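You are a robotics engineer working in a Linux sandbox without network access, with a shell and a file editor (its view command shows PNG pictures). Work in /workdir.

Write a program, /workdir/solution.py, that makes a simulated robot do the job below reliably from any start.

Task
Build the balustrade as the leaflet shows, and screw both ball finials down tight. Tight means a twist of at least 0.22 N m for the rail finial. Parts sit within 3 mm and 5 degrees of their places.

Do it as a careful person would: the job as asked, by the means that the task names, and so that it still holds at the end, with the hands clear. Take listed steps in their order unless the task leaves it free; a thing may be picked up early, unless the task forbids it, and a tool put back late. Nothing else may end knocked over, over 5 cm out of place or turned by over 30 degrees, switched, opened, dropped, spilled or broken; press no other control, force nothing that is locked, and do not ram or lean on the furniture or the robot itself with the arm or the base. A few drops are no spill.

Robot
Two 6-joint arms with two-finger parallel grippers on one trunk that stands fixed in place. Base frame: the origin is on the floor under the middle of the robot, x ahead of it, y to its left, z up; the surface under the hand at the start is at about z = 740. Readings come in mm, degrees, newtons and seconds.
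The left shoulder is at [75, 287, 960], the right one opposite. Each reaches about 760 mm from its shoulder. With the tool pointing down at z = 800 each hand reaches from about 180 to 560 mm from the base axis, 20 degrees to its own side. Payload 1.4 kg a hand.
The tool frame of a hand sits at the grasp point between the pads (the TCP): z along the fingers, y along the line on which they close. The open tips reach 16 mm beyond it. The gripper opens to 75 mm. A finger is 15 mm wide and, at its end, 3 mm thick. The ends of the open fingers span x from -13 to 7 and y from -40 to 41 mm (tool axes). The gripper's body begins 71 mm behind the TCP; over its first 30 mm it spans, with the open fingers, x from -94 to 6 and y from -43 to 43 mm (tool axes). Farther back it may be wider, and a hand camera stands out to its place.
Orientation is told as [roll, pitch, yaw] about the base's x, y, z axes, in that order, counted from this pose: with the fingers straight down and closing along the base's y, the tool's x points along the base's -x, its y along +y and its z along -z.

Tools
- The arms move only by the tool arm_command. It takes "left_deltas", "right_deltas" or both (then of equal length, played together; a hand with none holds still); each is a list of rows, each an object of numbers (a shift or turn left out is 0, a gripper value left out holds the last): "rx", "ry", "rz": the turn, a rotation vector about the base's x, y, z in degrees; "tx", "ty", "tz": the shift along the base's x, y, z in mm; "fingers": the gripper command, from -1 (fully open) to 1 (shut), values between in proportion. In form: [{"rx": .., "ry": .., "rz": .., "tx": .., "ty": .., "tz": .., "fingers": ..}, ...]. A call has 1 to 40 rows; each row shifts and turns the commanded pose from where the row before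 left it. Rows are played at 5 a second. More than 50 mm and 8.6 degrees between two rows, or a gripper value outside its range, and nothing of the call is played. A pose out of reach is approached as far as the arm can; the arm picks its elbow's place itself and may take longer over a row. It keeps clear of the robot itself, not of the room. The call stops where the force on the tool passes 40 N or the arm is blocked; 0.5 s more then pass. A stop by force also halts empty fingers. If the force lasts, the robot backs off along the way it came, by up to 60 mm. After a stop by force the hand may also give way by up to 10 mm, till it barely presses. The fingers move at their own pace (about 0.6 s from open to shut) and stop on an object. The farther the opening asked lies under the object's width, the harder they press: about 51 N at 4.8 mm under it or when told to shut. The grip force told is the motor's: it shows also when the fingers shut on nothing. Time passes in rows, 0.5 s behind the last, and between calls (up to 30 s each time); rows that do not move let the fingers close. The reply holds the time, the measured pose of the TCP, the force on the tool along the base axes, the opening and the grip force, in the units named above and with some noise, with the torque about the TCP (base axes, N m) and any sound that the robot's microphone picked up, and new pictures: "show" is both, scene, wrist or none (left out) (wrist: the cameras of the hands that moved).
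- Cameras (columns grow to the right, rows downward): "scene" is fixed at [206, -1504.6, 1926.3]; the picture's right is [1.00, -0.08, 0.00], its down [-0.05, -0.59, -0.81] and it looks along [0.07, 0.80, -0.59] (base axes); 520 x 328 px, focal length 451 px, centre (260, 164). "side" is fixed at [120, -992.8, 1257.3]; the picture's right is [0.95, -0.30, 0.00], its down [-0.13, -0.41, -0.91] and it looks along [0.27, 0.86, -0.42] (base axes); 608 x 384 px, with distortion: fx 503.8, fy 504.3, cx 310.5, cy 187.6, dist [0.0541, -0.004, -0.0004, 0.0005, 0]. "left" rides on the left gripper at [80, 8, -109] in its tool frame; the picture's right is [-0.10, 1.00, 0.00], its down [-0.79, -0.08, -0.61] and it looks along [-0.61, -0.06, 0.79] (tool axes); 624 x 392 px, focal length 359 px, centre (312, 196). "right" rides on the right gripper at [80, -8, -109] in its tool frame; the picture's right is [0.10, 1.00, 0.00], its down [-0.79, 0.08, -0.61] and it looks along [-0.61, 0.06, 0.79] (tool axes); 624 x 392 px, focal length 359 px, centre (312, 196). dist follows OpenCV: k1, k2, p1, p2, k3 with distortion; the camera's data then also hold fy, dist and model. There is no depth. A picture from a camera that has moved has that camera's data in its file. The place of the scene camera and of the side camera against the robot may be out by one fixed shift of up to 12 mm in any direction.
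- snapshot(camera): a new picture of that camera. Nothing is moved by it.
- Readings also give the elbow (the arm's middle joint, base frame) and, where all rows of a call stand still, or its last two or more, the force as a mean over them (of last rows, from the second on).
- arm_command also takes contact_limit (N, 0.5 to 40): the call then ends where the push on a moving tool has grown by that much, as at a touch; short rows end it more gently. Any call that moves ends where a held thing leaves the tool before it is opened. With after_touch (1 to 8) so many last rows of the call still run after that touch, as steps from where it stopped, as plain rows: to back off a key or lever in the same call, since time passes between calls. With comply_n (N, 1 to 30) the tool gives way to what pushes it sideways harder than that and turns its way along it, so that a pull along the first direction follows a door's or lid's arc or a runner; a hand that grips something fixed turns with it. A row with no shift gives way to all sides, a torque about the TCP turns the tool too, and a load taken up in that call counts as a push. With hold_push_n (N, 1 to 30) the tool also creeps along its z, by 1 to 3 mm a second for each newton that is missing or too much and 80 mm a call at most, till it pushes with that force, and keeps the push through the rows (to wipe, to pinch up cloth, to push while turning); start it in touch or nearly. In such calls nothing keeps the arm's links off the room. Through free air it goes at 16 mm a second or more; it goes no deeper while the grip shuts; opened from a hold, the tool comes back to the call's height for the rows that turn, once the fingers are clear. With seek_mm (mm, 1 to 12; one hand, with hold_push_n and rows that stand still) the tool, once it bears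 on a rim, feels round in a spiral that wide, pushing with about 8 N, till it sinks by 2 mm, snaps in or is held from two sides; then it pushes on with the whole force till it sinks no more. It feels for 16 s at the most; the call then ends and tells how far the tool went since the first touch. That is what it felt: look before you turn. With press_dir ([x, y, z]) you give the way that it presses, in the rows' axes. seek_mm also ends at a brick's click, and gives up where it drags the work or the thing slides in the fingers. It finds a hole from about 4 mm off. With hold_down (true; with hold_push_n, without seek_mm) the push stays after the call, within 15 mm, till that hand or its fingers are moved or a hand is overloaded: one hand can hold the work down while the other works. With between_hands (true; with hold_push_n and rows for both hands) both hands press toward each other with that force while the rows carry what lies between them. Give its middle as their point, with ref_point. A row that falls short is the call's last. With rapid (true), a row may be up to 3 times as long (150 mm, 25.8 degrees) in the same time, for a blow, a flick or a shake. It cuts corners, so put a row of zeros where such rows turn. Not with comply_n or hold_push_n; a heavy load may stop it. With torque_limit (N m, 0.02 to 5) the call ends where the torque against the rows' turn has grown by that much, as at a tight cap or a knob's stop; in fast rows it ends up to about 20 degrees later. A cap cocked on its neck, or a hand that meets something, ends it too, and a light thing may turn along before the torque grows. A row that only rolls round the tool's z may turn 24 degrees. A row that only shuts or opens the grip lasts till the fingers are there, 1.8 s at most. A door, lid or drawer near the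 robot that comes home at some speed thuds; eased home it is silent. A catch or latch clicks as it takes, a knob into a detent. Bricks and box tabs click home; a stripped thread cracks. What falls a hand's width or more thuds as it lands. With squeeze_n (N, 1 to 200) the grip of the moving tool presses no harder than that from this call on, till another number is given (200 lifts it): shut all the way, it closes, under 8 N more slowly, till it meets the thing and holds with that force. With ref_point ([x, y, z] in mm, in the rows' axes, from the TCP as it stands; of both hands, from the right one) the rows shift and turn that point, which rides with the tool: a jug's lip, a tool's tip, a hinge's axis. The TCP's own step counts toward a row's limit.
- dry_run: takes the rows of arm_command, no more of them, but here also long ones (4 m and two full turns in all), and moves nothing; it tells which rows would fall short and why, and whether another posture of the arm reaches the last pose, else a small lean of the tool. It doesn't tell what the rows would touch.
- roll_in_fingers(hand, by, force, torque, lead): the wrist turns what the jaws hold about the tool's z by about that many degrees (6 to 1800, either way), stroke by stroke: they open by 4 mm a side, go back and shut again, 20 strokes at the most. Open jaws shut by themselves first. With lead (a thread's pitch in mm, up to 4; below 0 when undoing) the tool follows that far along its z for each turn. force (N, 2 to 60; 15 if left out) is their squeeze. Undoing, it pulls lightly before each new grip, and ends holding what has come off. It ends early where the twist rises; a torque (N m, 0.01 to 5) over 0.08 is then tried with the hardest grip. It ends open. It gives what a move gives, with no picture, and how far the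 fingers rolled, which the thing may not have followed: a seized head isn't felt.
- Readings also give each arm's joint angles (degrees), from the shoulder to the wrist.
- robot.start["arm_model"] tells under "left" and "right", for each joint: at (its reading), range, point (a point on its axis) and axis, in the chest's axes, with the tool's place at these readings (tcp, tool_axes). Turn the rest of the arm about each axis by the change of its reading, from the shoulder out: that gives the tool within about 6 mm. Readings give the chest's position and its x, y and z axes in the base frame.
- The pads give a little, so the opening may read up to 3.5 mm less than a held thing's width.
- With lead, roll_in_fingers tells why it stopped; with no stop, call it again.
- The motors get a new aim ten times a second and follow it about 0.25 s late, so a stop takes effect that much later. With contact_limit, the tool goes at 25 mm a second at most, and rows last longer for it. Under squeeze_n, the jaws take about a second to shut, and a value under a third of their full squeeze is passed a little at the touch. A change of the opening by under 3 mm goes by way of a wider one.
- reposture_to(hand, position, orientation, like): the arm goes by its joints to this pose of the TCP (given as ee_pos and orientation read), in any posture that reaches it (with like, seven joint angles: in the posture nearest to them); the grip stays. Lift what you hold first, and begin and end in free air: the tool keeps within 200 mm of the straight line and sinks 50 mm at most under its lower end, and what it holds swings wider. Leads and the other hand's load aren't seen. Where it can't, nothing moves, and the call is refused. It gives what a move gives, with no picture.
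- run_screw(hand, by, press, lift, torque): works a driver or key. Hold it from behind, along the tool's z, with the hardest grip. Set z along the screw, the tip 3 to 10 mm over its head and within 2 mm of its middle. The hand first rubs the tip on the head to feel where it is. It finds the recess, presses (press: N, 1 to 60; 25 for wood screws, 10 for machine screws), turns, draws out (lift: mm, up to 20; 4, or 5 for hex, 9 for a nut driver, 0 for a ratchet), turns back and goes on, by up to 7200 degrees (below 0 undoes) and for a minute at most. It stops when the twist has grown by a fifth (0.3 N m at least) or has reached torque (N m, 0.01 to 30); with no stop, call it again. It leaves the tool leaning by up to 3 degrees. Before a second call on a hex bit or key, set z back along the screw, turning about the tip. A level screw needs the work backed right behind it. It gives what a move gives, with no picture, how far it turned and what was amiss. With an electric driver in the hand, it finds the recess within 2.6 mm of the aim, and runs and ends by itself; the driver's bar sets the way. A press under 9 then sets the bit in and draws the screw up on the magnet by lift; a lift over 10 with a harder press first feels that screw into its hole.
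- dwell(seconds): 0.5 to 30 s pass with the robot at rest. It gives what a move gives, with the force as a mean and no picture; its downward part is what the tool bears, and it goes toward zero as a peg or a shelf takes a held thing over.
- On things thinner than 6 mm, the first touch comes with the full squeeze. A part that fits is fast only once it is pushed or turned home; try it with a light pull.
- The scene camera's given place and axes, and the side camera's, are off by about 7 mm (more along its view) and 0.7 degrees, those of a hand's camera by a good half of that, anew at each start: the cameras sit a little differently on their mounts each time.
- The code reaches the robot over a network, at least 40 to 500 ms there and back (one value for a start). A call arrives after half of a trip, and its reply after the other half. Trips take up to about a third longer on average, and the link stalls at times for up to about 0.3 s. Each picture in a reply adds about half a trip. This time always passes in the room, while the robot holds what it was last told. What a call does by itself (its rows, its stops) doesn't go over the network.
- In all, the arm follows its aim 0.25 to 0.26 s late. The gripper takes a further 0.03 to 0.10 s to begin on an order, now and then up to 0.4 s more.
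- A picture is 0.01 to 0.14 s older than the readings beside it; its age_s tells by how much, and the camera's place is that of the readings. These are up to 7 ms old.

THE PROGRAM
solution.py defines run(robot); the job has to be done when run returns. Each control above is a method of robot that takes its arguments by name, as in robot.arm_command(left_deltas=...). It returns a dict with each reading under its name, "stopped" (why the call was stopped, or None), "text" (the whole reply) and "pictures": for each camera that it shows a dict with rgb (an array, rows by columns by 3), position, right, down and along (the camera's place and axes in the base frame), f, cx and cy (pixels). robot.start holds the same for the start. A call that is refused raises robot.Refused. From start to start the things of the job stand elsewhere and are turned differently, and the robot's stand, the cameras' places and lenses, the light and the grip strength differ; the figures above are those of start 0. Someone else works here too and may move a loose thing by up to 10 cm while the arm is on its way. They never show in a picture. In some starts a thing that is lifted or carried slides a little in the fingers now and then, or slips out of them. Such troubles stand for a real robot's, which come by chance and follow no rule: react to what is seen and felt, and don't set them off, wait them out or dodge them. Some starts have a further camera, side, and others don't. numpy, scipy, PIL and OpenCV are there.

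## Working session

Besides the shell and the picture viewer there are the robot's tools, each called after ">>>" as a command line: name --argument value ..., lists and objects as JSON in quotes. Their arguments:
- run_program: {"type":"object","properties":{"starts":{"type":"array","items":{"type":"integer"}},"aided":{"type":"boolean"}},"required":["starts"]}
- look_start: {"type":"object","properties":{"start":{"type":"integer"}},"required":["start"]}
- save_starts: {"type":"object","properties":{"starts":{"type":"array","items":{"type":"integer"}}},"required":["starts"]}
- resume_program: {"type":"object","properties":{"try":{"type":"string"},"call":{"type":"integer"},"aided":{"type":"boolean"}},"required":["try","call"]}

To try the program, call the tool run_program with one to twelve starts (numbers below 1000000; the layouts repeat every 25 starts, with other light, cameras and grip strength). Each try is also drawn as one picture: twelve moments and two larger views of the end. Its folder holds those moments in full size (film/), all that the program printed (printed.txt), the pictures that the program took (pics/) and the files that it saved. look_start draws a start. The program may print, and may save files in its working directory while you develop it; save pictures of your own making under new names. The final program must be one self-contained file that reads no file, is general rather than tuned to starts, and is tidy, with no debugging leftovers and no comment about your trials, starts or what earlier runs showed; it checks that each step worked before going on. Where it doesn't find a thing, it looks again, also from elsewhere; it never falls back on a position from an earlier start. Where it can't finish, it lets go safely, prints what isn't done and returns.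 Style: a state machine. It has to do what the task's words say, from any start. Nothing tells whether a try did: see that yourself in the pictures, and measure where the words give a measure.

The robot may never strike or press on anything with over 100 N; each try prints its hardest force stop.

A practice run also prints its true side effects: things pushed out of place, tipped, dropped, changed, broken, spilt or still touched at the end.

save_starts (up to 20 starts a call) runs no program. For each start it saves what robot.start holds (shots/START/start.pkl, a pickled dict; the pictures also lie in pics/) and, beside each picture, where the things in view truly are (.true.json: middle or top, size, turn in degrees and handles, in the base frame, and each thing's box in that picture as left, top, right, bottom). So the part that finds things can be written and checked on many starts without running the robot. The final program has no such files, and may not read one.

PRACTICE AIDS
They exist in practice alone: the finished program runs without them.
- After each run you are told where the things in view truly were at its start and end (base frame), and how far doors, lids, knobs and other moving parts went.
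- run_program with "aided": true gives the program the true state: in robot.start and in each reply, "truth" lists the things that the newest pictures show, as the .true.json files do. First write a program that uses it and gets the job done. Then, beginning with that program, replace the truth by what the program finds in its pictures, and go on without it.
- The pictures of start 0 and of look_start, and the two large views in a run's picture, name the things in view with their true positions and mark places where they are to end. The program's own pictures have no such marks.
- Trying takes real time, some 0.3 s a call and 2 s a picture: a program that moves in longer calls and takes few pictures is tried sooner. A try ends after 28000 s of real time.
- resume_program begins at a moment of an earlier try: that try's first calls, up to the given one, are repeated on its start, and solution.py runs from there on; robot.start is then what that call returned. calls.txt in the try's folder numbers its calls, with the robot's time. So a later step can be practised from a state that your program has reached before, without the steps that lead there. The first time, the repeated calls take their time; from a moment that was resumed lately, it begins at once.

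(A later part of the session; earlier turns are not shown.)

```bash
cd /workdir; cat src/60_chart.py; cat lib.py rp.py
```

```text
# ---------------------------------------------------------------- where things are

def standing_levels(kind):
    """Heights at which a sighted thing is found when it stands upright."""
    if kind in ROUND_KINDS:
        return [floor + SHAPES[kind].height / 2 for floor in (TABLE_Z, BOARD_Z)]
    return [TABLE_Z + offset[2] for feature, offset in BASE_FEATURES if feature == kind][:1]


def cross_matrix(v):
    return np.cross(np.eye(3), v)


@dataclass(eq=False)
class Mark:
    """A point that is followed from picture to picture. In a hand, its place and axis count in tool axes."""
    kind: str
    carrier: Arm = None
    credit: float = 0.0
    seen: int = -1          # number of the last picture that showed it
    levelled: bool = False
    spread: np.ndarray = field(default_factory=lambda: np.zeros((3, 3)))
    top: np.ndarray = field(default_factory=lambda: np.zeros(3))

    def vote(self, axis, sense, weight):
        self.spread = 0.9 * self.spread + weight * np.outer(axis, axis)
        self.top = 0.9 * self.top + weight * sense * axis

    def axis(self):
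        axis = np.linalg.eigh(self.spread)[1][:, 2]
        return axis * np.copysign(1, axis @ self.top)


class Chart:
    """A Kalman filter over both arms' build errors and all marks. The base is one mark: x, y and yaw."""

    SLACK = np.r_[0.6, 0.6, 0.6, 0.15, 0.15, 0.15]      # by how much a single picture's pose may be off

    def __init__(self, arms):
        self.arms, self.marks, self.pictures = arms, [], 0
        self.state = np.tile(Build.USUAL, 2)
        self.doubt = np.diag(np.tile(Build.SPREAD, 2) ** 2)

    def slot(self, owner):
        if isinstance(owner, Arm):
            return 24 * self.arms.index(owner) + np.arange(24)
        return 48 + 3 * self.marks.index(owner) + np.arange(3)

    def value(self, mark):
        return self.state[self.slot(mark)]

    def place(self, mark):
        if mark.carrier is None:
            return self.value(mark)
        place, axes = mark.carrier.pose()
        return place + axes @ self.value(mark)

    def sigma(self, mark):
        return np.sqrt(np.diag(self.doubt)[self.slot(mark)])

    def of(self, *kinds):
        """Marks outside the hands, the most trusted first."""
        return sorted((m for m in self.marks if m.kind in kinds and m.carrier is None), key=lambda m: (-m.credit, -m.seen))

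    def add(self, mark, value, sigma):
        self.marks.append(mark)
        self.state, self.doubt = np.r_[self.state, value], np.pad(self.doubt, (0, 3))
        self.loosen(mark, sigma)
        return mark

    def loosen(self, mark, sigma, axes=np.eye(3)):
        slot = self.slot(mark)
        self.doubt[np.ix_(slot, slot)] += (axes * np.square(sigma)) @ axes.T

    def drop(self, *marks):
        for mark in marks:
            if mark in self.marks:
                keep = np.setdiff1d(np.arange(len(self.state)), self.slot(mark))
                self.state, self.doubt = self.state[keep], self.doubt[np.ix_(keep, keep)]
                self.marks.remove(mark)

    def features(self):
        """All that a picture may show: (mark, kind, offset on the base)."""
        return [(mark, kind, offset) for mark in self.marks
                for kind, offset in (BASE_FEATURES if mark.kind == "base" else [(mark.kind, None)])]

    def expected(self, view):
        """Rays and angular sizes of the features that should be in the picture."""
        place, axes = view.camera()
        seen = [((Base(self.value(mark)).point(offset[0], offset[2]) if mark.kind == "base" else self.place(mark)) - place) @ axes
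                for mark, _, offset in self.features()]
        return [(unit(v), SPANS[kind] / norm(v)) for v, (_, kind, _) in zip(seen, self.features())
                if view.shows(v, 0) and 50 < norm(v) < 450]

    def linearise(self, view, state, pairs):
        """Misses (across the ray, and in log distance), their slopes and their noise for (sighting, feature) pairs."""
        errors = {arm: state[self.slot(arm)] for arm in self.arms}
        eye, eye_axes = Build(view.arm.build.side, errors[view.arm]).camera(view.joints, view.way)
        eye, eye_axes = eye + state[-6:-3], turn(state[-3:]) @ eye_axes
        hands = {arm: Build(arm.build.side, errors[arm]).tool(arm.joints, arm.leaning())
                 for arm in self.arms if any(mark.carrier is arm for mark in self.marks)}
        misses, slopes, noises = [], [], []
        for sighting, (mark, _, offset) in pairs:
            slot, moves = self.slot(mark), np.zeros((3, len(state)))
            point, moves[:, slot], wobble = state[slot], np.eye(3), 0.25
            if mark.kind == "base":
                lever = about(2, point[2]) @ offset
                point, moves[:, slot[2]] = np.r_[point[:2], TABLE_Z] + lever, np.radians(np.cross(UP, lever))
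            elif mark.carrier:
                hand, moves[:, slot] = hands[mark.carrier]
                point = hand + moves[:, slot] @ point
                moves[:, self.slot(mark.carrier)] = np.c_[np.eye(3), -np.radians(cross_matrix(point - hand))] @ view.slopes[mark.carrier][0]
            carried_along = np.c_[np.eye(3), -np.radians(cross_matrix(point - eye))]
            moves[:, self.slot(view.arm)] -= carried_along @ view.slopes[view.arm][1]
            moves[:, -6:] = 0 if mark.carrier is view.arm else -carried_along
            seen = (point - eye) @ (eye_axes if mark.carrier is not view.arm else turn(-state[-3:]) @ eye_axes)
            if mark.carrier is view.arm:
                seen = seen + state[-6:-3] @ turn(-state[-3:]) @ eye_axes
            across, distance = upright_on(sighting.ray)[:, :2].T, norm(seen)
            misses.append(np.r_[-across @ seen / distance, np.log(sighting.distance / distance)])
            slopes.append(np.vstack([across - np.outer(across @ seen, seen) / distance ** 2, seen / distance]) @ eye_axes.T @ moves / distance)
            bearing = np.hypot(sighting.blur * SPANS[sighting.kind], wobble) / sighting.distance
            noises.append([bearing, bearing, 0.015 + 0.8 * sighting.blur])
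        return np.ravel(misses), np.vstack(slopes), np.ravel(noises) ** 2

    def pair_up(self, view, sightings, state, doubt):
        """The likeliest set of pairs: each match narrows down where the other things should appear."""
        pairs = [(s, feature) for s in sightings for feature in self.features() if feature[1] == s.kind]
        if not pairs:
            return []
        misses, slopes, noises = self.linearise(view, state, pairs)
        every = np.arange(len(pairs))

        def gains(misses, spread):
            blocks, each = spread.reshape(len(pairs), 3, -1, 3)[every, :, every], misses.reshape(-1, 3)
            surprise = np.sum(each * np.linalg.solve(blocks, each[..., None])[..., 0], 1)
            return np.where(np.abs(each).max(1) < 0.5, -0.5 * (surprise + np.linalg.slogdet(blocks + 1e-12 * np.eye(3))[1]) - 1, -1)

        def follow_from(first, misses, spread):
            chosen, total, free = [], 0.0, np.ones(len(pairs), bool)
            while (gain := gains(misses, spread)[first]) > 0 and free[first]:
                chosen, total = chosen + [pairs[first]], total + gain
                free &= [s is not pairs[first][0] and (f[0] is not pairs[first][1][0] or f[2] is not pairs[first][1][2]) for s, f in pairs]
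                rows = 3 * first + np.arange(3)
                pull = np.linalg.solve(spread[np.ix_(rows, rows)], spread[rows]).T
                misses, spread = misses - pull @ misses[rows], spread - pull @ spread[rows] + np.diag(np.isin(np.arange(len(misses)), rows))
                first = np.argmax(np.where(free, gains(misses, spread), -9))
            return total, chosen

        spread = slopes @ doubt @ slopes.T + 2 * np.diag(noises)
        return max((follow_from(first, misses, spread) for first in np.argsort(-gains(misses, spread))[:6]),
                   key=lambda outcome: outcome[0])[1]

    def absorb(self, view, sightings):
        """Takes in a picture: corrects builds and marks, starts new marks and discredits those that are gone."""
        self.pictures += 1
        view.slopes = {arm: arm.build.slopes(view.joints if arm is view.arm else arm.joints) for arm in self.arms
                       if arm is view.arm or any(mark.carrier is arm for mark in self.marks)}
        drift = np.r_[np.tile(0.012 * Build.SPREAD, 2), np.ravel([0.08 * (FLAT if m.levelled else 1 + 0 * UP) * [1, 1, 0.3 if m.kind == "base" else 1] for m in self.marks])]
        self.doubt = self.doubt + np.diag(drift ** 2)
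        pairs = self.pair_up(view, sightings, *self.with_slack())
        place, axes = view.camera()
        for sighting in sightings:
            point = place + axes @ sighting.ray * sighting.distance
            if (sighting.quality > 0.5 and all(sighting is not paired for paired, _ in pairs) and sighting.distance < 800
                    and abs(point[2] - 860) < 135 + 0.12 * sighting.distance and norm(point[:2]) < 950):
                mark = self.add(Mark(sighting.kind), point, 100)
                pairs.append((sighting, (mark, mark.kind, None)))
        if pairs:
            self.correct(view, pairs)
        axes = view.camera()[1]
        for sighting, (mark, _, _) in pairs:
            mark.credit, mark.seen = min(mark.credit + sighting.quality, 3.0), self.pictures
            axis = axes @ sighting.axis @ (mark.carrier.pose()[1] if mark.carrier else np.eye(3))
            mark.vote(axis, sighting.sense, sighting.quality * (0.03 / sighting.blur) ** 2)
            self.level(mark)
        for arm in self.arms:
            arm.build = Build(arm.build.side, self.state[self.slot(arm)])
        self.discredit(view, sightings)
        self.find_base()

    def with_slack(self):
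        doubt = np.pad(self.doubt, (0, 6))
        doubt[-6:, -6:] = np.diag(self.SLACK ** 2)
        return np.r_[self.state, np.zeros(6)], doubt

    def correct(self, view, pairs):
        prior, doubt = self.with_slack()
        state = prior
        for round_ in range(3):
            misses, slopes, noises = self.linearise(view, state, pairs)
            if round_:
                noises = noises * np.repeat(np.maximum(1, np.sum((misses ** 2 / noises).reshape(-1, 3), 1) / 5), 3)
            gain = np.linalg.solve(slopes @ doubt @ slopes.T + np.diag(noises), slopes @ doubt).T
            state = prior + gain @ (misses + slopes @ (state - prior))
        doubt = (doubt - gain @ slopes @ doubt)[:-6, :-6]
        self.state, self.doubt = state[:-6], (doubt + doubt.T) / 2
        for arm in self.arms:
            arm.build = Build(arm.build.side, self.state[self.slot(arm)])

    def level(self, mark):
        """Pins an upright thing's height, once only one of its usual heights fits."""
        if mark.levelled or mark.carrier or (mark.kind in ROUND_KINDS and abs(mark.axis()[2]) < 0.985):
            return
        slot = self.slot(mark)[2]
        height, sigma = self.state[slot], self.sigma(mark)[2]
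        fitting = [z for z in standing_levels(mark.kind) if abs(z - height) < 2.5 * sigma + 1]
        if len(fitting) == 1 and (sigma < 2 or mark.kind not in ROUND_KINDS):
            gain = self.doubt[slot] / (sigma ** 2 + 0.1)
            self.state, self.doubt = self.state + gain * (fitting[0] - height), self.doubt - np.outer(gain, self.doubt[slot])
            mark.levelled = True

    def discredit(self, view, sightings):
        """A mark loses credit where the picture shows bare furniture, or another thing, in its place."""
        place, axes = view.camera()
        for mark in self.of(*SPANS):
            point = self.value(mark)
            seen = (point - place) @ axes
            if mark.seen == self.pictures or not view.shows(seen, 15) or norm(seen) > 600:
                continue
            inside = point - 10 * mark.axis() * (mark.kind in ("tip", "stud", "shoulder"))
            bare = view.surfaces_at(inside + 4 * np.vstack([axes.T, -axes.T]))[:, 1:5 + (mark.kind != "stud")].sum(1).min() > 0.7
            taken = any(norm(np.cross(seen, s.ray)) < 0.7 * SPANS[mark.kind] and s.quality > 0.7
                        and abs(s.distance - norm(seen)) < 0.15 * norm(seen) for s in sightings)
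            if self.sigma(mark).max() < 12 + 0.02 * norm(seen) and (bare or taken):
                mark.credit -= min(1.6, 350 / norm(seen)) * (1 if bare else 0.6)
                if mark.credit <= 0:
                    self.drop(mark)

    def find_base(self):
        """Joins stray holes, shoulders and studs into a base, which replaces an earlier one."""
        strays, old = self.of("hole", "shoulder", "stud"), self.of("base")
        if len(strays) < 3:
            return
        points = np.array([self.value(mark)[:2] for mark in strays])
        guesses = np.array([(i, offset[0]) for i, mark in enumerate(strays) for kind, offset in BASE_FEATURES if kind == mark.kind])
        index, along = guesses[:, 0].astype(int), guesses[:, 1]
        a, b = np.nonzero((along[:, None] > along) & (index[:, None] != index))
        ways = unit(points[index[a]] - points[index[b]])
        centres = (points[index[a]] + points[index[b]] - ways * (along[a] + along[b])[:, None]) / 2
        fits = norm(centres[:, None] + ways[:, None] * along[:, None] - points[index]) < 9
        scores = fits @ [min(strays[i].credit, 1.5) for i in index] * fits[np.arange(len(a)), a]
        if len(a) and scores.max() > 2.6 and all(self.pictures > mark.seen for mark in old):
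            best = scores.argmax()
            yaw = self.value(old[0])[2] if old else 0
            yaw += (heading(ways[best]) - yaw + 90) % 180 - 90
            if not old or max(strays[i].seen for i in index[fits[best]]) == self.pictures:
                sigma = 3 + 2 * min(self.sigma(strays[i]).max() for i in index[fits[best]])
                self.drop(*old, *strays)
                self.add(Mark("base", credit=3.0, seen=self.pictures), np.r_[centres[best], yaw], [sigma, sigma, 4])

    def start_over(self):
        """Keeps the estimates as first guesses only, so that pictures taken before calibration can be taken in anew."""
        self.drop(*[mark for mark in self.marks if mark.credit < 1.2])
        self.doubt = np.diag(np.r_[np.tile(Build.SPREAD, 2), np.full(3 * len(self.marks), 8.0)] ** 2)
        for mark in self.marks:
            mark.levelled, mark.credit = False, 0.1


@dataclass(frozen=True)
class Piece:
    """A kind of furniture: a box with its middle over the origin."""
    count: int
    half: tuple
    z: float
    slope: float = 0.0

    def solid(self, pose):
        return Solid(np.r_[pose[:2], self.z], self.half, 0, about(2, pose[2]) @ about(1, -self.slope))


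PIECES = {"board": Piece(2, (148.5, 114, 7.5), 747.5), "rest": Piece(1, (25, 120, 7.5), 747.5),
          "holder": Piece(1, (18, 85, 12), 767), "leaflet": Piece(1, (148, 208, 0), 872, 61.5)}


def evidence(views, points, surface):
    """From -1 to 1: how well the pictures agree that this surface is seen at these points (and not another)."""
    total, weight = 0.0, 1e-3
    for view in views:
        shares = view.surfaces_at(points)
        votes = 2 * shares[..., SURFACES.index(surface)] - shares[..., 1:6].sum(-1) - 0.1 * shares[..., 0]
        votes = votes.min(-1) * (200 / norm(points[..., 0, :] - view.camera()[0])) ** 2
        total, weight = total + votes, weight + np.abs(votes) + 0.005
    return total / weight


def fit_piece(views, surface, near=None, apart_from=()):
    """The pose (x, y, yaw) at which a piece of furniture best fills its place in the pictures, or None."""
    piece = PIECES[surface]
    outline = [(side, s)[::order] for side in (-1, 1) for s in np.linspace(-0.9, 0.9, 7) for order in (1, -1)]
    outline = np.vstack([outline, 0.6 * np.array(outline)[::3]])
    samples = np.stack([np.c_[outline, np.full(len(outline), level)] for level in (-1, 1)], 1) * piece.half
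    samples = samples @ about(1, -piece.slope).T + piece.z * UP
    if near is None:
        spots = RANDOM.uniform([-100, -900], [1000, 900], (12000, 2))
        spots = spots[evidence(views, np.c_[spots, np.full(len(spots), piece.z)][:, None], surface) > 0.4]
        for other in apart_from:
            spots = spots[norm(spots - other[:2]) > 230]
        if len(spots) < 4:
            return None
        poses = np.c_[RANDOM.choice(spots, 900), RANDOM.uniform(-180, 180, 900)]
    else:
        poses = near + RANDOM.normal(size=(100, 3)) * [4, 4, 1.5] * np.linspace(0, 1, 100)[:, None]
    for step in np.geomspace(30 if near is None else 3, 0.8, 9 if near is None else 3):
        points = np.einsum("pij,slj->psli", about(2, poses[:, 2]), samples) + (poses * FLAT)[:, None, None]
        best = poses[np.argsort(-evidence(views, points, surface).mean(1))[:6]]
        poses = np.vstack([best, np.repeat(best, 20, 0) + RANDOM.normal(size=(120, 3)) * step * [1, 1, 0.5]])
    return best[0]


"""the solution's sources, with float weights from FINDER and GAUGE"""
import os;os.environ['OPENBLAS_NUM_THREADS']='1'
import glob,pickle,sys,time,json,nn
for _f in sorted(glob.glob('/workdir/src/[1-8]*.py')): exec(compile(open(_f).read(),_f,'exec'))
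np.set_printoptions(precision=2,suppress=True,linewidth=170)
def unpack_weights(name): return getattr(nn,name.title()).split(np.load(os.environ.get(name.upper(),f'/workdir/net/{name}.npy')))
"""rp.py lab/X.an ... : replays a survey through the eye and the chart"""
from lib import *
from scene import KIND
class Dummy:
    def __init__(s,name): s.name,s.build=name,Build(SIDES[name])
Dummy=type('Dummy',(Arm,),dict(__init__=Dummy.__init__))
def truth_marks(T):
    out=[]
    for t in T:
        k=KIND[t['name']];c=np.array(t['centre'],float);A=about(2,t['yaw'])
        out+=[('tip',c+82*UP)] if k=='rod' else [('eye',c+A@[x,0,9]) for x in(-126,126)] if k=='rail' else [('base',np.r_[c[:2],t['yaw']])] if k=='base' else [(k,c)]
    return out
def report(chart,T):
    TM=truth_marks(T);used=set();E=[];extra=[]
    for m in chart.of('base',*SPANS):
        v=chart.value(m);c=[(norm((v-p)[:2 if k=='base' else 3]),i) for i,(k,p) in enumerate(TM) if k==m.kind and i not in used]
        if c and min(c)[0]<15:
            i=min(c)[1];used.add(i);e=v-TM[i][1]
            if m.kind=='base': e[2]=(e[2]+90)%180-90
            E.append(e)
        elif m.credit>.9: extra.append((m.kind,v.round().astype(int).tolist(),round(float(m.credit),1)))
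    E=np.array(E);print('  mean',E.mean(0),'sd',E.std(0),'max',abs(E).max(0),'missing',[(k,p.tolist()) for i,(k,p) in enumerate(TM) if i not in used],'extra',extra)
if __name__=='__main__':
  eye=Eye()
  for f in sys.argv[1:]:
    d=pickle.load(open(f,'rb'));n=int(f.split('start')[1][:-3]);arms=[Dummy(h) for h in SIDES];chart=Chart(arms);V=d['V'];t0=time.time();print(f)
    I=[i for h in SIDES for i in [i for i,v in enumerate(V) if v['h']==h][:10]];I.sort();views={};S={}
    def take(i):
        v=V[i]
        if i not in views:
            views[i]=w=View(arms[v['h']=='right'],cv2.imread(v['file'])[...,::-1].copy(),359.4,v['j'],v['way']);S[i]=eye.read(w,w.camera()[1][2],chart.expected(w));w.rgb=w.rgb[...,:0].copy()
        chart.absorb(views[i],S[i])
    for i in I: take(i)
    report(chart,V[I[0]]['truth']);chart.start_over()
    for i in I: take(i)
    report(chart,V[I[0]]['truth']);t1=time.time();Fu=pickle.load(open(f'lab/furn{n}.pkl','rb'))[0];W=[views[i] for i in I];P=[]
    for k,names in(('board',('left','right')),('rest',('rest',)),('holder',('holder',)),('leaflet',('leaflet',))):
        for _ in names:
            p=fit_piece(W,k,apart_from=P if k=='board' else ())
            if p is None: print(k,None);continue
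            P.append(p);ref=[Fu[a]+(about(2,Fu[a][2])@[48,0,0] if k=='leaflet' else 0) for a in names];e=min((p-r for r in ref),key=lambda e:norm(e[:2]));e[2]=(e[2]+90)%180-90 if k!='leaflet' else (e[2]+180)%360-180;print(' ',k,e.round(1),end='')
    print('\n  t %.1f %.1f'%(t1-t0,time.time()-t1))
    if 'ALL' in os.environ:
        for i in range(len(V)):
            if i not in I: take(i)
        report(chart,V[-1]['truth'])
        c,R=d['o']['pose'];e=np.array([np.r_[views[i].camera()[0]-c[i],turn_vector(views[i].camera()[1]@R[i].T)] for i in range(len(V))]);print('  pose',e.mean(0),e.std(0))
```

```bash
cd /workdir; cat label.py scene.py pack.py patch.py
```

```text
from scene import *
CL='other table board rest holder leaflet base beam shaft cover sleeve cup bead urn collar finial tip stud shoulder hole eye'.split();CI={k:i for i,k in enumerate(CL)}
ANY=len(CL)   # some background class
yy,xx=np.mgrid[:196,:312];PIX=np.stack([2*xx+.5,2*yy+.5],-1);RAY=unit(np.concatenate([(PIX-C)/F,np.ones((196,312,1))],-1)).astype('f')
def hit_box(o,d,half):
    with np.errstate(all='ignore'):
        a,b=(-np.array(half)-o).astype('f')/d,(np.array(half)-o).astype('f')/d;lo,hi=np.minimum(a,b).max(-1),np.maximum(a,b).min(-1)
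    return np.where((lo<hi)&(lo>0),lo,np.inf)
def hit_rev(o,d,prof):
    P=[(0,prof[0][1])]+list(prof)+[(0,prof[-1][1])];best=np.full(d.shape[:-1],np.inf);d=d.astype(float);dd=d[...,0]**2+d[...,1]**2;od=o[0]*d[...,0]+o[1]*d[...,1];oo=o[0]**2+o[1]**2
    with np.errstate(all='ignore'):
      for (r0,z0),(r1,z1) in zip(P,P[1:]):
        if abs(z1-z0)<1e-6:
            t=(z0-o[2])/d[...,2];ok=(oo+2*t*od+t*t*dd<max(r0,r1)**2)&(t>0);best=np.where(ok&(t<best),t,best);continue
        k=(r1-r0)/(z1-z0);e=r0+k*(o[2]-z0);A=dd-(k*d[...,2])**2;B=od-e*k*d[...,2];q=np.sqrt(B*B-A*(oo-e*e))
        for t in((-B-q)/A,(-B+q)/A):
            z=o[2]+t*d[...,2];best=np.where((z>=z0)&(z<=z1)&(t>0)&(t<best),t,best)
    return best
class Canvas:
    def __init__(s,c,R): s.c,s.R=c,R;s.D=RAY@R.T.astype('f');s.z=np.full((196,312),np.inf);s.id=np.zeros((196,312),'B');s.T=[]
    def window(s,p,A,half):
        q=(p+(np.array([[i,j,k] for i in(-1,1) for j in(-1,1) for k in(-1,1)])*half)@A.T-s.c)@s.R
        if q[:,2].max()<5: return None
        if q[:,2].min()<5: return np.s_[:,:]
        u=(q[:,:2]/q[:,2:]*F+C)/2;lo=np.maximum(np.floor(u.min(0))-1,0).astype(int);hi=np.minimum(u.max(0)+2,[312,196]).astype(int)
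        return np.s_[lo[1]:hi[1],lo[0]:hi[0]] if (hi>lo).all() else None
    def put(s,p,A,shape,label):
        rev=isinstance(shape,list);half=[max(r for r,z in shape)]*2+[max(abs(z) for r,z in shape)] if rev else shape;w=s.window(p,A,half)
        if w is None: return
        o=(s.c-p)@A;d=s.D[w]@A.astype('f');t=hit_rev(o,d,shape) if rev else hit_box(o,d,shape);m=t<s.z[w]
        s.z[w][m]=t[m];s.id[w][m]=label(o+d[m]*t[m][:,None]) if callable(label) else label
    def mark(s,k,p,axis,w=1.,key=-1):
        s.T.append([CI[k],*((p-s.c)@s.R),*(axis@s.R),w,key,*p]);return 31+len(s.T)
def rim(k,half,b): return lambda q:np.where((abs(q[:,:2])>np.array(half[:2])-b).any(1),ANY,CI[k])
def fat(prof,g): return [(r+g,z) for r,z in prof]
def render(v,c,R,E,Fu,things):
    """things: dicts with kind, centre, axes (base, rail) or axis, weight, key"""
    cv=Canvas(c,R);b=Fu['bench'];B=about(2,b[2]);o=np.r_[b[:2],740.]
    with np.errstate(all='ignore'):
        t=(740-c[2])/cv.D[...,2];q=(c+cv.D*t[...,None]-o)@B
    cv.id[:]=np.where((t>0)&(q[...,0]>-215)&(q[...,0]<520)&(abs(q[...,1])<1100),ANY,0);cv.id[(t>0)&(q[...,0]>-150)&(q[...,0]<430)&(abs(q[...,1])<620)]=1
    for k,half,z,g in(('left',(149,114,7.5),747.5,1.5),('right',(149,114,7.5),747.5,1.5),('rest',(25,120,7.5),747.5,3),('holder',(18,85,12),767,1)):
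        x=Fu[k];A=about(2,x[2]);p=np.r_[x[:2],z];cv.put(p-.1*UP,A,np.add(half,[g,g,0]),ANY);cv.put(p,A,np.add(half,[-g,-g,0]),CI.get(k,2));
        if k=='rest':
            for y in(-90,90): cv.put(p+A@[0,y,11],A,(24,8,3.5),CI[k])
    x=Fu['leaflet'];A=about(2,x[2]);L=A@about(1,-61.5);p=np.r_[x[:2],740]+A@[-24,0,0]
    cv.put(p+L@[150,0,0],L,(168,228,1),lambda q:np.where((abs(q[:,0])>138)|(abs(q[:,1])>196),ANY,CI['leaflet']))
    if (c-p-L@[150,0,0])@L[:,2]<25 or abs((c-p)@A[:,1])>200: cv.put(p+A@[190,0,60],A,(90,228,60),ANY)
    by=lambda k:[t for t in things if t['kind']==k]
    ends=lambda t:[(t['centre']+82*s*t['axis'],s*t['axis']) for s in(-1,1)]
    for t in things:
        k,p,w,key=t['kind'],t['centre'],t.get('weight',1.),t['key']*10
        if k=='base':
            A=t['axes'];o=p-104.5*A[:,2];H=[]
            for n,x in enumerate((-63,0,63)):
                h=o+A@[x,0,40];H.append(CI['base'] if any(norm((e-h)[:2])<7 and e[2]<h[2]-1 for r in by('rod') for e,_ in ends(r)) else cv.mark('hole',h,A[:,0],w,key+n))
            cv.put(o+24*A[:,2],A,(158,27,16),lambda q:np.where((q[:,2]>15.9)&(abs(q[:,0])<80)&(np.hypot((q[:,0]+94.5)%63-31.5,q[:,1])<14),np.array(H)[np.clip(np.round(q[:,0]/63).astype(int)+1,0,2)],CI['base']))
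            for n,x in enumerate((-126,126)):
                cv.put(o+A@[x,0,4],A,(32,65,4),CI['base']);s=o+A@[x,0,209];h=o+A@[x,0,167]
                a=CI['shaft'] if any(norm(f['centre']-23*f['axis']-s+8*UP)<10 for f in by('finial')) else cv.mark('stud',s,A[:,2],w,key+3+n)
                e=CI['shaft'] if any(abs(r['centre'][2]-h[2]-9)<8 and norm(r['centre']-p)<90 for r in by('rail')) else cv.mark('shoulder',h,A[:,2],w,key+5+n)
                cv.put(o+A@[x,0,0],A,[(12,40),(12,165),(10,167),(4.8,167),(4.8,209)],lambda q:np.where(q[:,2]>180,a,np.where(q[:,2]>143,e,CI['shaft'])))
        elif k=='rail':
            A=t['axes'];H=[CI['beam'] if any(norm(f['centre']-p-A@[x,0,15])<8 for f in by('collar')) else cv.mark('eye',p+A@[x,0,9],-np.sign(x)*A[:,0],w,key+n) for n,x in enumerate((-126,126))]
            cv.put(p,A,(152,18,9),lambda q:np.where(abs(q[:,0])>102,np.where(q[:,0]<0,*H),CI['beam']))
        elif k=='rod':
            H=[]
            for n,(e,a) in enumerate(ends(t)):
                buried=(a[2]<-.9 and e[2]<779) or any(norm((e-r['centre'])@r['axes']*[0,1,1])<10 and norm(e-r['centre'])<80 for r in by('rail')) or any(norm(f['centre']-e)<PROF[f['kind']][-1][1]+1 for f in things if f['kind'] in('sleeve','cup','bead','urn'))
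                H.append(CI['shaft'] if buried else cv.mark('tip',e,a,w,key+n))
            cv.put(p,upright_on(t['axis']),fat(PROF[k],.4),lambda q:np.where(q[:,2]>56,H[1],np.where(q[:,2]<-56,H[0],CI['shaft'])))
        else: cv.put(p,upright_on(t['axis']),PROF[k],cv.mark(k,p,t['axis'],w,key))
    # things that may hide the scene: the robot's body, the other arm, the own hand
    maybe=np.zeros((196,312),'B');sure=maybe.copy();zz=np.minimum(cv.z,np.where(cv.D[...,2]<0,(740-c[2])/np.minimum(cv.D[...,2],-1e-4),1e4))
    maybe[hit_box(c-[-20,0,855],cv.D,(178,430,52))<zz]=1;sure[hit_box(c-[-20,0,862],cv.D,(155,400,15))<zz]=1;maybe[hit_box(c-[-40,0,400],cv.D,(150,150,430))<zz]=1
    a=v['h']=='left';O=Build(-SIDES[v['h']],E[int(a)]);ob=O.balls(v['oj'][None],v['ogap'])[0];pl=O.chain(v['oj'])[0];ob=np.vstack([ob]+[np.r_[pl[1]+s*(pl[2]-pl[1]),45] for s in np.linspace(-.3,1,8)])
    def hull(P,grow,out,depth):
        q=(P[:,:3]-c)@R;ok=q[:,2]>P[:,3]+5
        if not ok.any(): return
        q,r=q[ok],np.maximum(P[ok,3]+grow,.3);an=np.linspace(0,6.28,11)[:,None,None];u=(q[:,:2]/q[:,2:]*F+C+(r*norm(q)/q[:,2]**2*F)[:,None]*np.concatenate([np.cos(an),np.sin(an)],2)).reshape(-1,2)/2
        m=np.zeros((196,312),'B');cv2.fillConvexPoly(m,cv2.convexHull(np.clip(u,-3000,3000).astype('i')),1);out[(m>0)&(zz>(norm(q)-r).min()+depth)]=1
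    nf=len(FINGER_BALLS)
    for P in[ob[:nf],ob[nf:2*nf],ob[2*nf:2*nf+20]]+[x[None] for x in ob[2*nf+20:]]: hull(P,7 if len(P)==1 else 3,maybe,0)
    for x in ob: hull(x[None],-.35*x[3]-1,sure,2*x[3])
    Bd=Build(SIDES[v['h']],E[1-int(a)]);f=FINGER_BALLS+[0,v['gap']/2,0,0];T=lambda P:np.c_[(P[:,:3]-Bd.camera_place)@Bd.camera_axes@R.T+c,P[:,3]]
    for P in(f,f*[1,-1,1,1],PALM_BALLS[:20]): hull(T(P),3.5,maybe,0)
    for P in(f[5:],f[5:]*[1,-1,1,1],PALM_BALLS[:20]): hull(T(P),-4,sure,75)
    maybe|=sure;cv.id[sure>0]=0;cv.id[maybe>0]|=128
    return cv.id,np.array(cv.T,'f').reshape(-1,12)
def thing(t,key,axes):
    k=KIND[t['name']];p=np.array(t['centre'],float);o=dict(kind=k,centre=p,key=key)
    if k=='base': o['axes']=about(2,t['yaw']);p[2]=844.5
    elif k=='rail':
        A=about(2,t['yaw']);o['axes']=A@about(1,t['tilt']*axes.get('rail',1)) if t['tilt']>1 else A
    elif t['tilt']<3 or t['tilt']>177:
        o['axis']=UP*(1 if t['tilt']<3 else -1);h=PROF[k][-1][1]
        for z in(740,755):
            if abs(p[2]-h-z)<.7: p[2]=z+h
    else:
        a=axes.get(tuple(t['centre']),0)
        if abs(t['tilt']-90)<2: a=t['yaw']-90
        o['axis']=about(2,a)@about(1,t['tilt'])@UP;o['weight']=.3
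    return o
def static_world(d,n):
    Fu,ax=pickle.load(open(f'lab/furn{n%25}.pkl','rb'));x=Fu['right'];bj=45 if x[2]>25 else 0;Fu['bench']=np.r_[(Fu['left'][:2]+x[:2])/2,bj];return Fu,ax
def views_things(d,ax):
    """per view, the things with the unlisted ones carried over"""
    cur=world(d['V']);cnt={};state=[]
    for t in cur:
        cnt[t['name']]=cnt.get(t['name'],0)+1
        if cnt[t['name']]<={'plain baluster':3,'baluster cup':1,'slim urn':1}.get(t['name'],2): state.append(t)
    out=[]
    for v in d['V']:
        used=set()
        for _,i,t in sorted([(norm(np.subtract(s['centre'],t['centre'])),i,n) for i,s in enumerate(state) for n,t in enumerate(v['truth']) if s['name']==t['name']]):
            if i in used or -1-t in used: continue
            used|={i,-1-t};state[i]=v['truth'][t]
        out.append([thing(t,i,ax) for i,t in enumerate(state)])
    return out
def paint(v,ids):
    im=cv2.resize(cv2.imread(v['file']),(312,196),interpolation=cv2.INTER_AREA);col=np.random.default_rng(3).integers(40,255,(128,3));col[0]=0;col[ANY]=128
    o=(.65*255*(im/255)**.7+.35*col[ids&127]).astype('B');o[(ids>127)&((xx+yy)%6==0)]=255;return o
if __name__=='__main__':
  for fn in sys.argv[1:]:
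    d=pickle.load(open(fn,'rb'));n=int(fn.split('start')[1][:-3]);Fu,ax=static_world(d,n);c,R=d['o']['pose'];out=[];fix=pickle.load(open(fn[:-2]+'fix','rb')) if os.path.exists(fn[:-2]+'fix') else None
    TH=fix['things'] if fix else views_things(d,ax)
    if fix: c,R=fix['pose'];d['E']=fix['E']
    for i,(v,th) in enumerate(zip(d['V'],TH)):
        ids,T=render(v,c[i],R[i],d['E'],Fu,th);T[:,7]*=1 if d['o']['n'][i]>60 else .4
        if n==0 and 14<=i<46: ids[(ids==ANY)|(ids==2)|(ids==4)|(ids==1)]=ANY;T[:,7]*=.3
        out.append(dict(jpg=cv2.imencode('.jpg',cv2.imread(v['file']),[cv2.IMWRITE_JPEG_QUALITY,96,cv2.IMWRITE_JPEG_SAMPLING_FACTOR,cv2.IMWRITE_JPEG_SAMPLING_FACTOR_444])[1],ids=cv2.imencode('.png',ids)[1],T=T,area=np.bincount(ids.ravel(),minlength=128)[32:32+len(T)],up=R[i][2]))
    pickle.dump(out,open(fn[:-2]+'lb','wb'))
from off import *
from prof import world
KIND={'post foot cover':'cover','plain baluster':'rod','baluster sleeve':'sleeve','baluster cup':'cup','baluster bead':'bead','slim urn':'urn','top rail':'rail','finial collar':'collar','rail finial':'finial','balustrade base':'base'}
sph=lambda R,zc,z:[(np.sqrt(max(R*R-(x-zc)**2,0)),x) for x in z]
PROF=dict(cover=[(25,-9),(25,2),(22.5,2),(22.5,5.5),(19.5,5.5),(19.5,9)],sleeve=[(11.5,-23),(11.5,23)],cup=[(19,-15),(19,-1),(18,-1),(18,4.3),(16.7,4.3),(16.7,9.6),(15,9.6),(15,15)],
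 bead=sph(19.5,0,[-16.5,-13,-8,-3,3,8,13,16.5]),urn=[(13.5,-31),(13.5,-27.5),(11,-22),(15.5,-17),(20,-9),(22.7,-3),(23,5),(21.5,12),(18.5,17.5),(14,22),(14,31)],
 collar=[(17.5,-6),(17.5,6)],finial=[(12,-23),(12,-18),(8.5,-17),(8.5,-10.2)]+sph(17.7,5.3,[-6,-1,5.3,11,16,20,22.3,23]),rod=[(6,-82),(6,82)])
def rings(kind,p,axis=UP,n=24):
    a=np.linspace(0,2*np.pi,n,endpoint=False);P=np.array(PROF[kind])
    return p+np.stack([P[:,:1]*np.cos(a),P[:,:1]*np.sin(a),P[:,1:]+0*a],-1).reshape(-1,3)@upright_on(axis).T
def regauge(d,w,t):
    """turn the calibrated world by w degrees about z and shift it by t"""
    A=about(2,w);E=d['E'].copy()
    for a,s in enumerate((1,-1)):
        r=np.array([60,300.*s,960]);E[a,12:15]=A@(r+E[a,12:15])+t-r;E[a,15:18]=turn_vector(A@turn(E[a,15:18]))
    return E,np.c_[d['slack'][:,:3]@A.T,d['slack'][:,3:]@A.T]
def mosaic(d,z,S=1.,O=(0,-750),size=(900,1550),I=None):
    c,R=d['o']['pose'];st=[]
    for i,v in enumerate(d['V']):
        if d['o']['n'][i]<100 or c[i][2]<1000 or R[i][2,2]>-.6: continue
        H=K@R[i].T@(np.array([[S,0,O[0]],[0,S,O[1]],[0,0,z]])-np.outer(c[i],[0,0,1]));im=cv2.imread(v['file'])
        w=cv2.warpPerspective(np.dstack([im,255-255*hand_mask(v,4)]),H,size,flags=cv2.WARP_INVERSE_MAP|cv2.INTER_LINEAR)
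        yy,xx=np.ogrid[:size[1],:size[0]];w[(H[2,0]*xx+H[2,1]*yy+H[2,2])<30]=0;st.append(np.where(w[...,3:]==255,np.maximum(w[...,:3],1),0))
    st=np.sort(np.array(st),0);n=(st>0).sum(0);return np.take_along_axis(st,(len(st)-1-n//2)[None],0)[0]
if __name__=='__main__':
  for f in sorted(glob.glob('lab/*.ba')):
    d=pickle.load(open(f,'rb'));n=int(f.split('start')[1][:-3]);c,R=d['o']['pose'];B=[]
    for i in(0,1):
        for t in json.load(open(f"shots/{n}/pics/000_{d['V'][i]['h']}.true.json"))['things']:
            k=KIND[t['name']]
            if 'box' in t and k in PROF and t['tilt']<2: B.append((i,rings(k,np.array(t['centre'])),np.array(t['box'])-.5,k))
    def res(x):
        A=about(2,x[0]);out=[]
        for i,P,b,k in B:
            u=proj(A@c[i]+[x[1],x[2],0],A@R[i],P);out.append(np.r_[u.min(0),u.max(0)]-b)
        return np.array(out)
    r=res([0,0,0]);b=np.array([x[2] for x in B]);ok=np.tile(abs(r[:,2:]-r[:,:2])<.1*(b[:,2:]-b[:,:2]),2)&(b>0)&(b<[622,390,622,390])
    x=least_squares(lambda x:res(x)[ok],[0,0,0],loss='soft_l1').x;ok=(abs(res(x))<3)&(b>0)&(b<[622,390,622,390]);o=least_squares(lambda x:res(x)[ok],x,loss='soft_l1',f_scale=.7);x=o.x
    d['gauge']=x;print(n,x,ok.sum(),'rms %.2f'%o.fun.std(),'sd',np.sqrt(np.diag(np.linalg.inv(o.jac.T@o.jac)))*.7)
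    d['E0']=d['E'];d['E'],d['slack']=regauge(d,x[0],[x[1],x[2],0]);A=about(2,x[0]);d['o']['pose']=(c@A.T+[x[1],x[2],0],A@R);d['o']['P']=d['o']['P']@A[:2,:2].T+x[1:]
    pickle.dump(d,open(f[:-2]+'an','wb'))
import pickle,sys,os
def pack(name,L):
    with open(name+'.bin.tmp','wb') as f:
        for e in L: e['at']=f.tell();e['n']=len(e['jpg']),len(e['ids']);f.write(e.pop('jpg').tobytes()+e.pop('ids').tobytes())
    os.replace(name+'.bin.tmp',name+'.bin');pickle.dump(L,open(name+'.ix','wb'))
if __name__=='__main__':
  for f in sys.argv[1:]:
    L=pickle.load(open(f,'rb'))
    for e in L: e['loose']=.3
    pack(f[:-3],L);os.remove(f)
"""patch.py files.ix : cuts the gauge's patches; with HARD=1 the finder's false candidates serve as negatives"""
from nn import *
unit=lambda v:v/np.linalg.norm(v)
K=np.array([[F,0,C[0]],[0,F,C[1]],[0,0,1]])
def cut(im,ray,up,ang,n=112,half=25.5,nearest=False):
    z=unit(ray);x=unit(np.cross(-up+[1e-4,0,0],z));A=np.c_[x,np.cross(z,x),z];k=1 if nearest or ang*F<1.3*half else 2;s=ang/half/k;c=(n*k-1)/2;H=K@A@[[s,0,-c*s],[0,s,-c*s],[0,0,1]]
    if nearest: return cv2.warpPerspective(im,np.array([[.5,0,-.25],[0,.5,-.25],[0,0,1]])@H,(n,n),flags=cv2.WARP_INVERSE_MAP|cv2.INTER_NEAREST),A
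    p=cv2.warpPerspective(im,H,(n*k,n*k),flags=cv2.WARP_INVERSE_MAP|cv2.INTER_LINEAR);return cv2.resize(p,(n,n),interpolation=cv2.INTER_AREA),A
FULL=np.array([1]*9+[1.7,1.6,1.8,2.2,1.9,1.7,1.8,.8,.7,1.2,1.6,1.6])
if __name__=='__main__':
  if 'HARD' in os.environ: import lib;eye=lib.Eye()
  for f in sys.argv[1:]:
    D=Data([f]);r=np.random.default_rng(0);P=[];o=open(f[:-2]+'pb.tmp','wb')
    def put(p,kind,axis,weight,often,doubt,size,pic,row):
        b=cv2.imencode('.jpg',p[...,::-1],[cv2.IMWRITE_JPEG_QUALITY,95])[1].tobytes();P.append((kind,axis,weight,often,doubt,size,o.tell(),len(b),pic,row));o.write(b)
    for n,e in enumerate(D.I):
        im,ids=D.read(e);T=e['T'].astype(float);d=np.linalg.norm(T[:,1:4],axis=1);ang=SPAN[T[:,0].astype(int)]/d
        for k,t in enumerate(T):
            if t[3]<20 or (abs(t[1:3]/t[3]*F)>C+.2*ang[k]*F).any() or d[k]>900 or t[7]==0: continue
            m,A=cut(ids,t[1:4],e['up'],ang[k],32,12,True);sure,maybe=[(m==32+k+b).sum()/144/FULL[int(t[0])] for b in(0,128)]
            if t[0]>18: el=abs(t[1:4]@e['up'])/d[k];sure,maybe=np.array([sure,maybe])/max(el,.25)*((m[14:18,14:18]&127)==32+k).any()
            if sure+.6*maybe<.3: continue
            put(cut(im,t[1:4],e['up'],ang[k])[0],t[0],t[4:7]@A,t[7],min(1,280/d[k])**1.5*(3 if odd(t,e['up']) else 1)*(e['focus'][k] if 'focus' in e else 1),.3*(sure<.2),ang[k]*F,n,k)
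        cand=[(unit(np.r_[r.uniform(-1,1,2)*C,F]),np.exp(r.uniform(2.2,4))/F,.3)]
        yy,xx=np.nonzero((ids>=6)&(ids<9))
        if len(yy): i=r.integers(len(yy));cand.append((unit(np.r_[2*xx[i]-C[0],2*yy[i]-C[1],F]),np.exp(r.uniform(2.2,4))/F,.6))
        if 'HARD' in os.environ: cand+=[(ray,a,1.5) for ray,a in eye.candidates(lib.View(None,im,F,None,None))]
        for ray,a,often in cand:
            off=np.linalg.norm(T[:,1:4]/d[:,None]-ray,axis=1)
            if ((off<1.05*np.maximum(ang,a))).any() or any(np.linalg.norm(unit(g[:3])-ray)<g[3]/np.linalg.norm(g[:3]) for g in e.get('vague',[])): continue
            put(cut(im,ray,e['up'],a)[0],0,(0,0,1),0,often,e.get('loose',0),a*F,n,-1)
    o.close();os.replace(f[:-2]+'pb.tmp',f[:-2]+'pb');np.save(f[:-2]+'px.npy',np.array(P,PATCH));os.close(D.I[0]['fd'])
```

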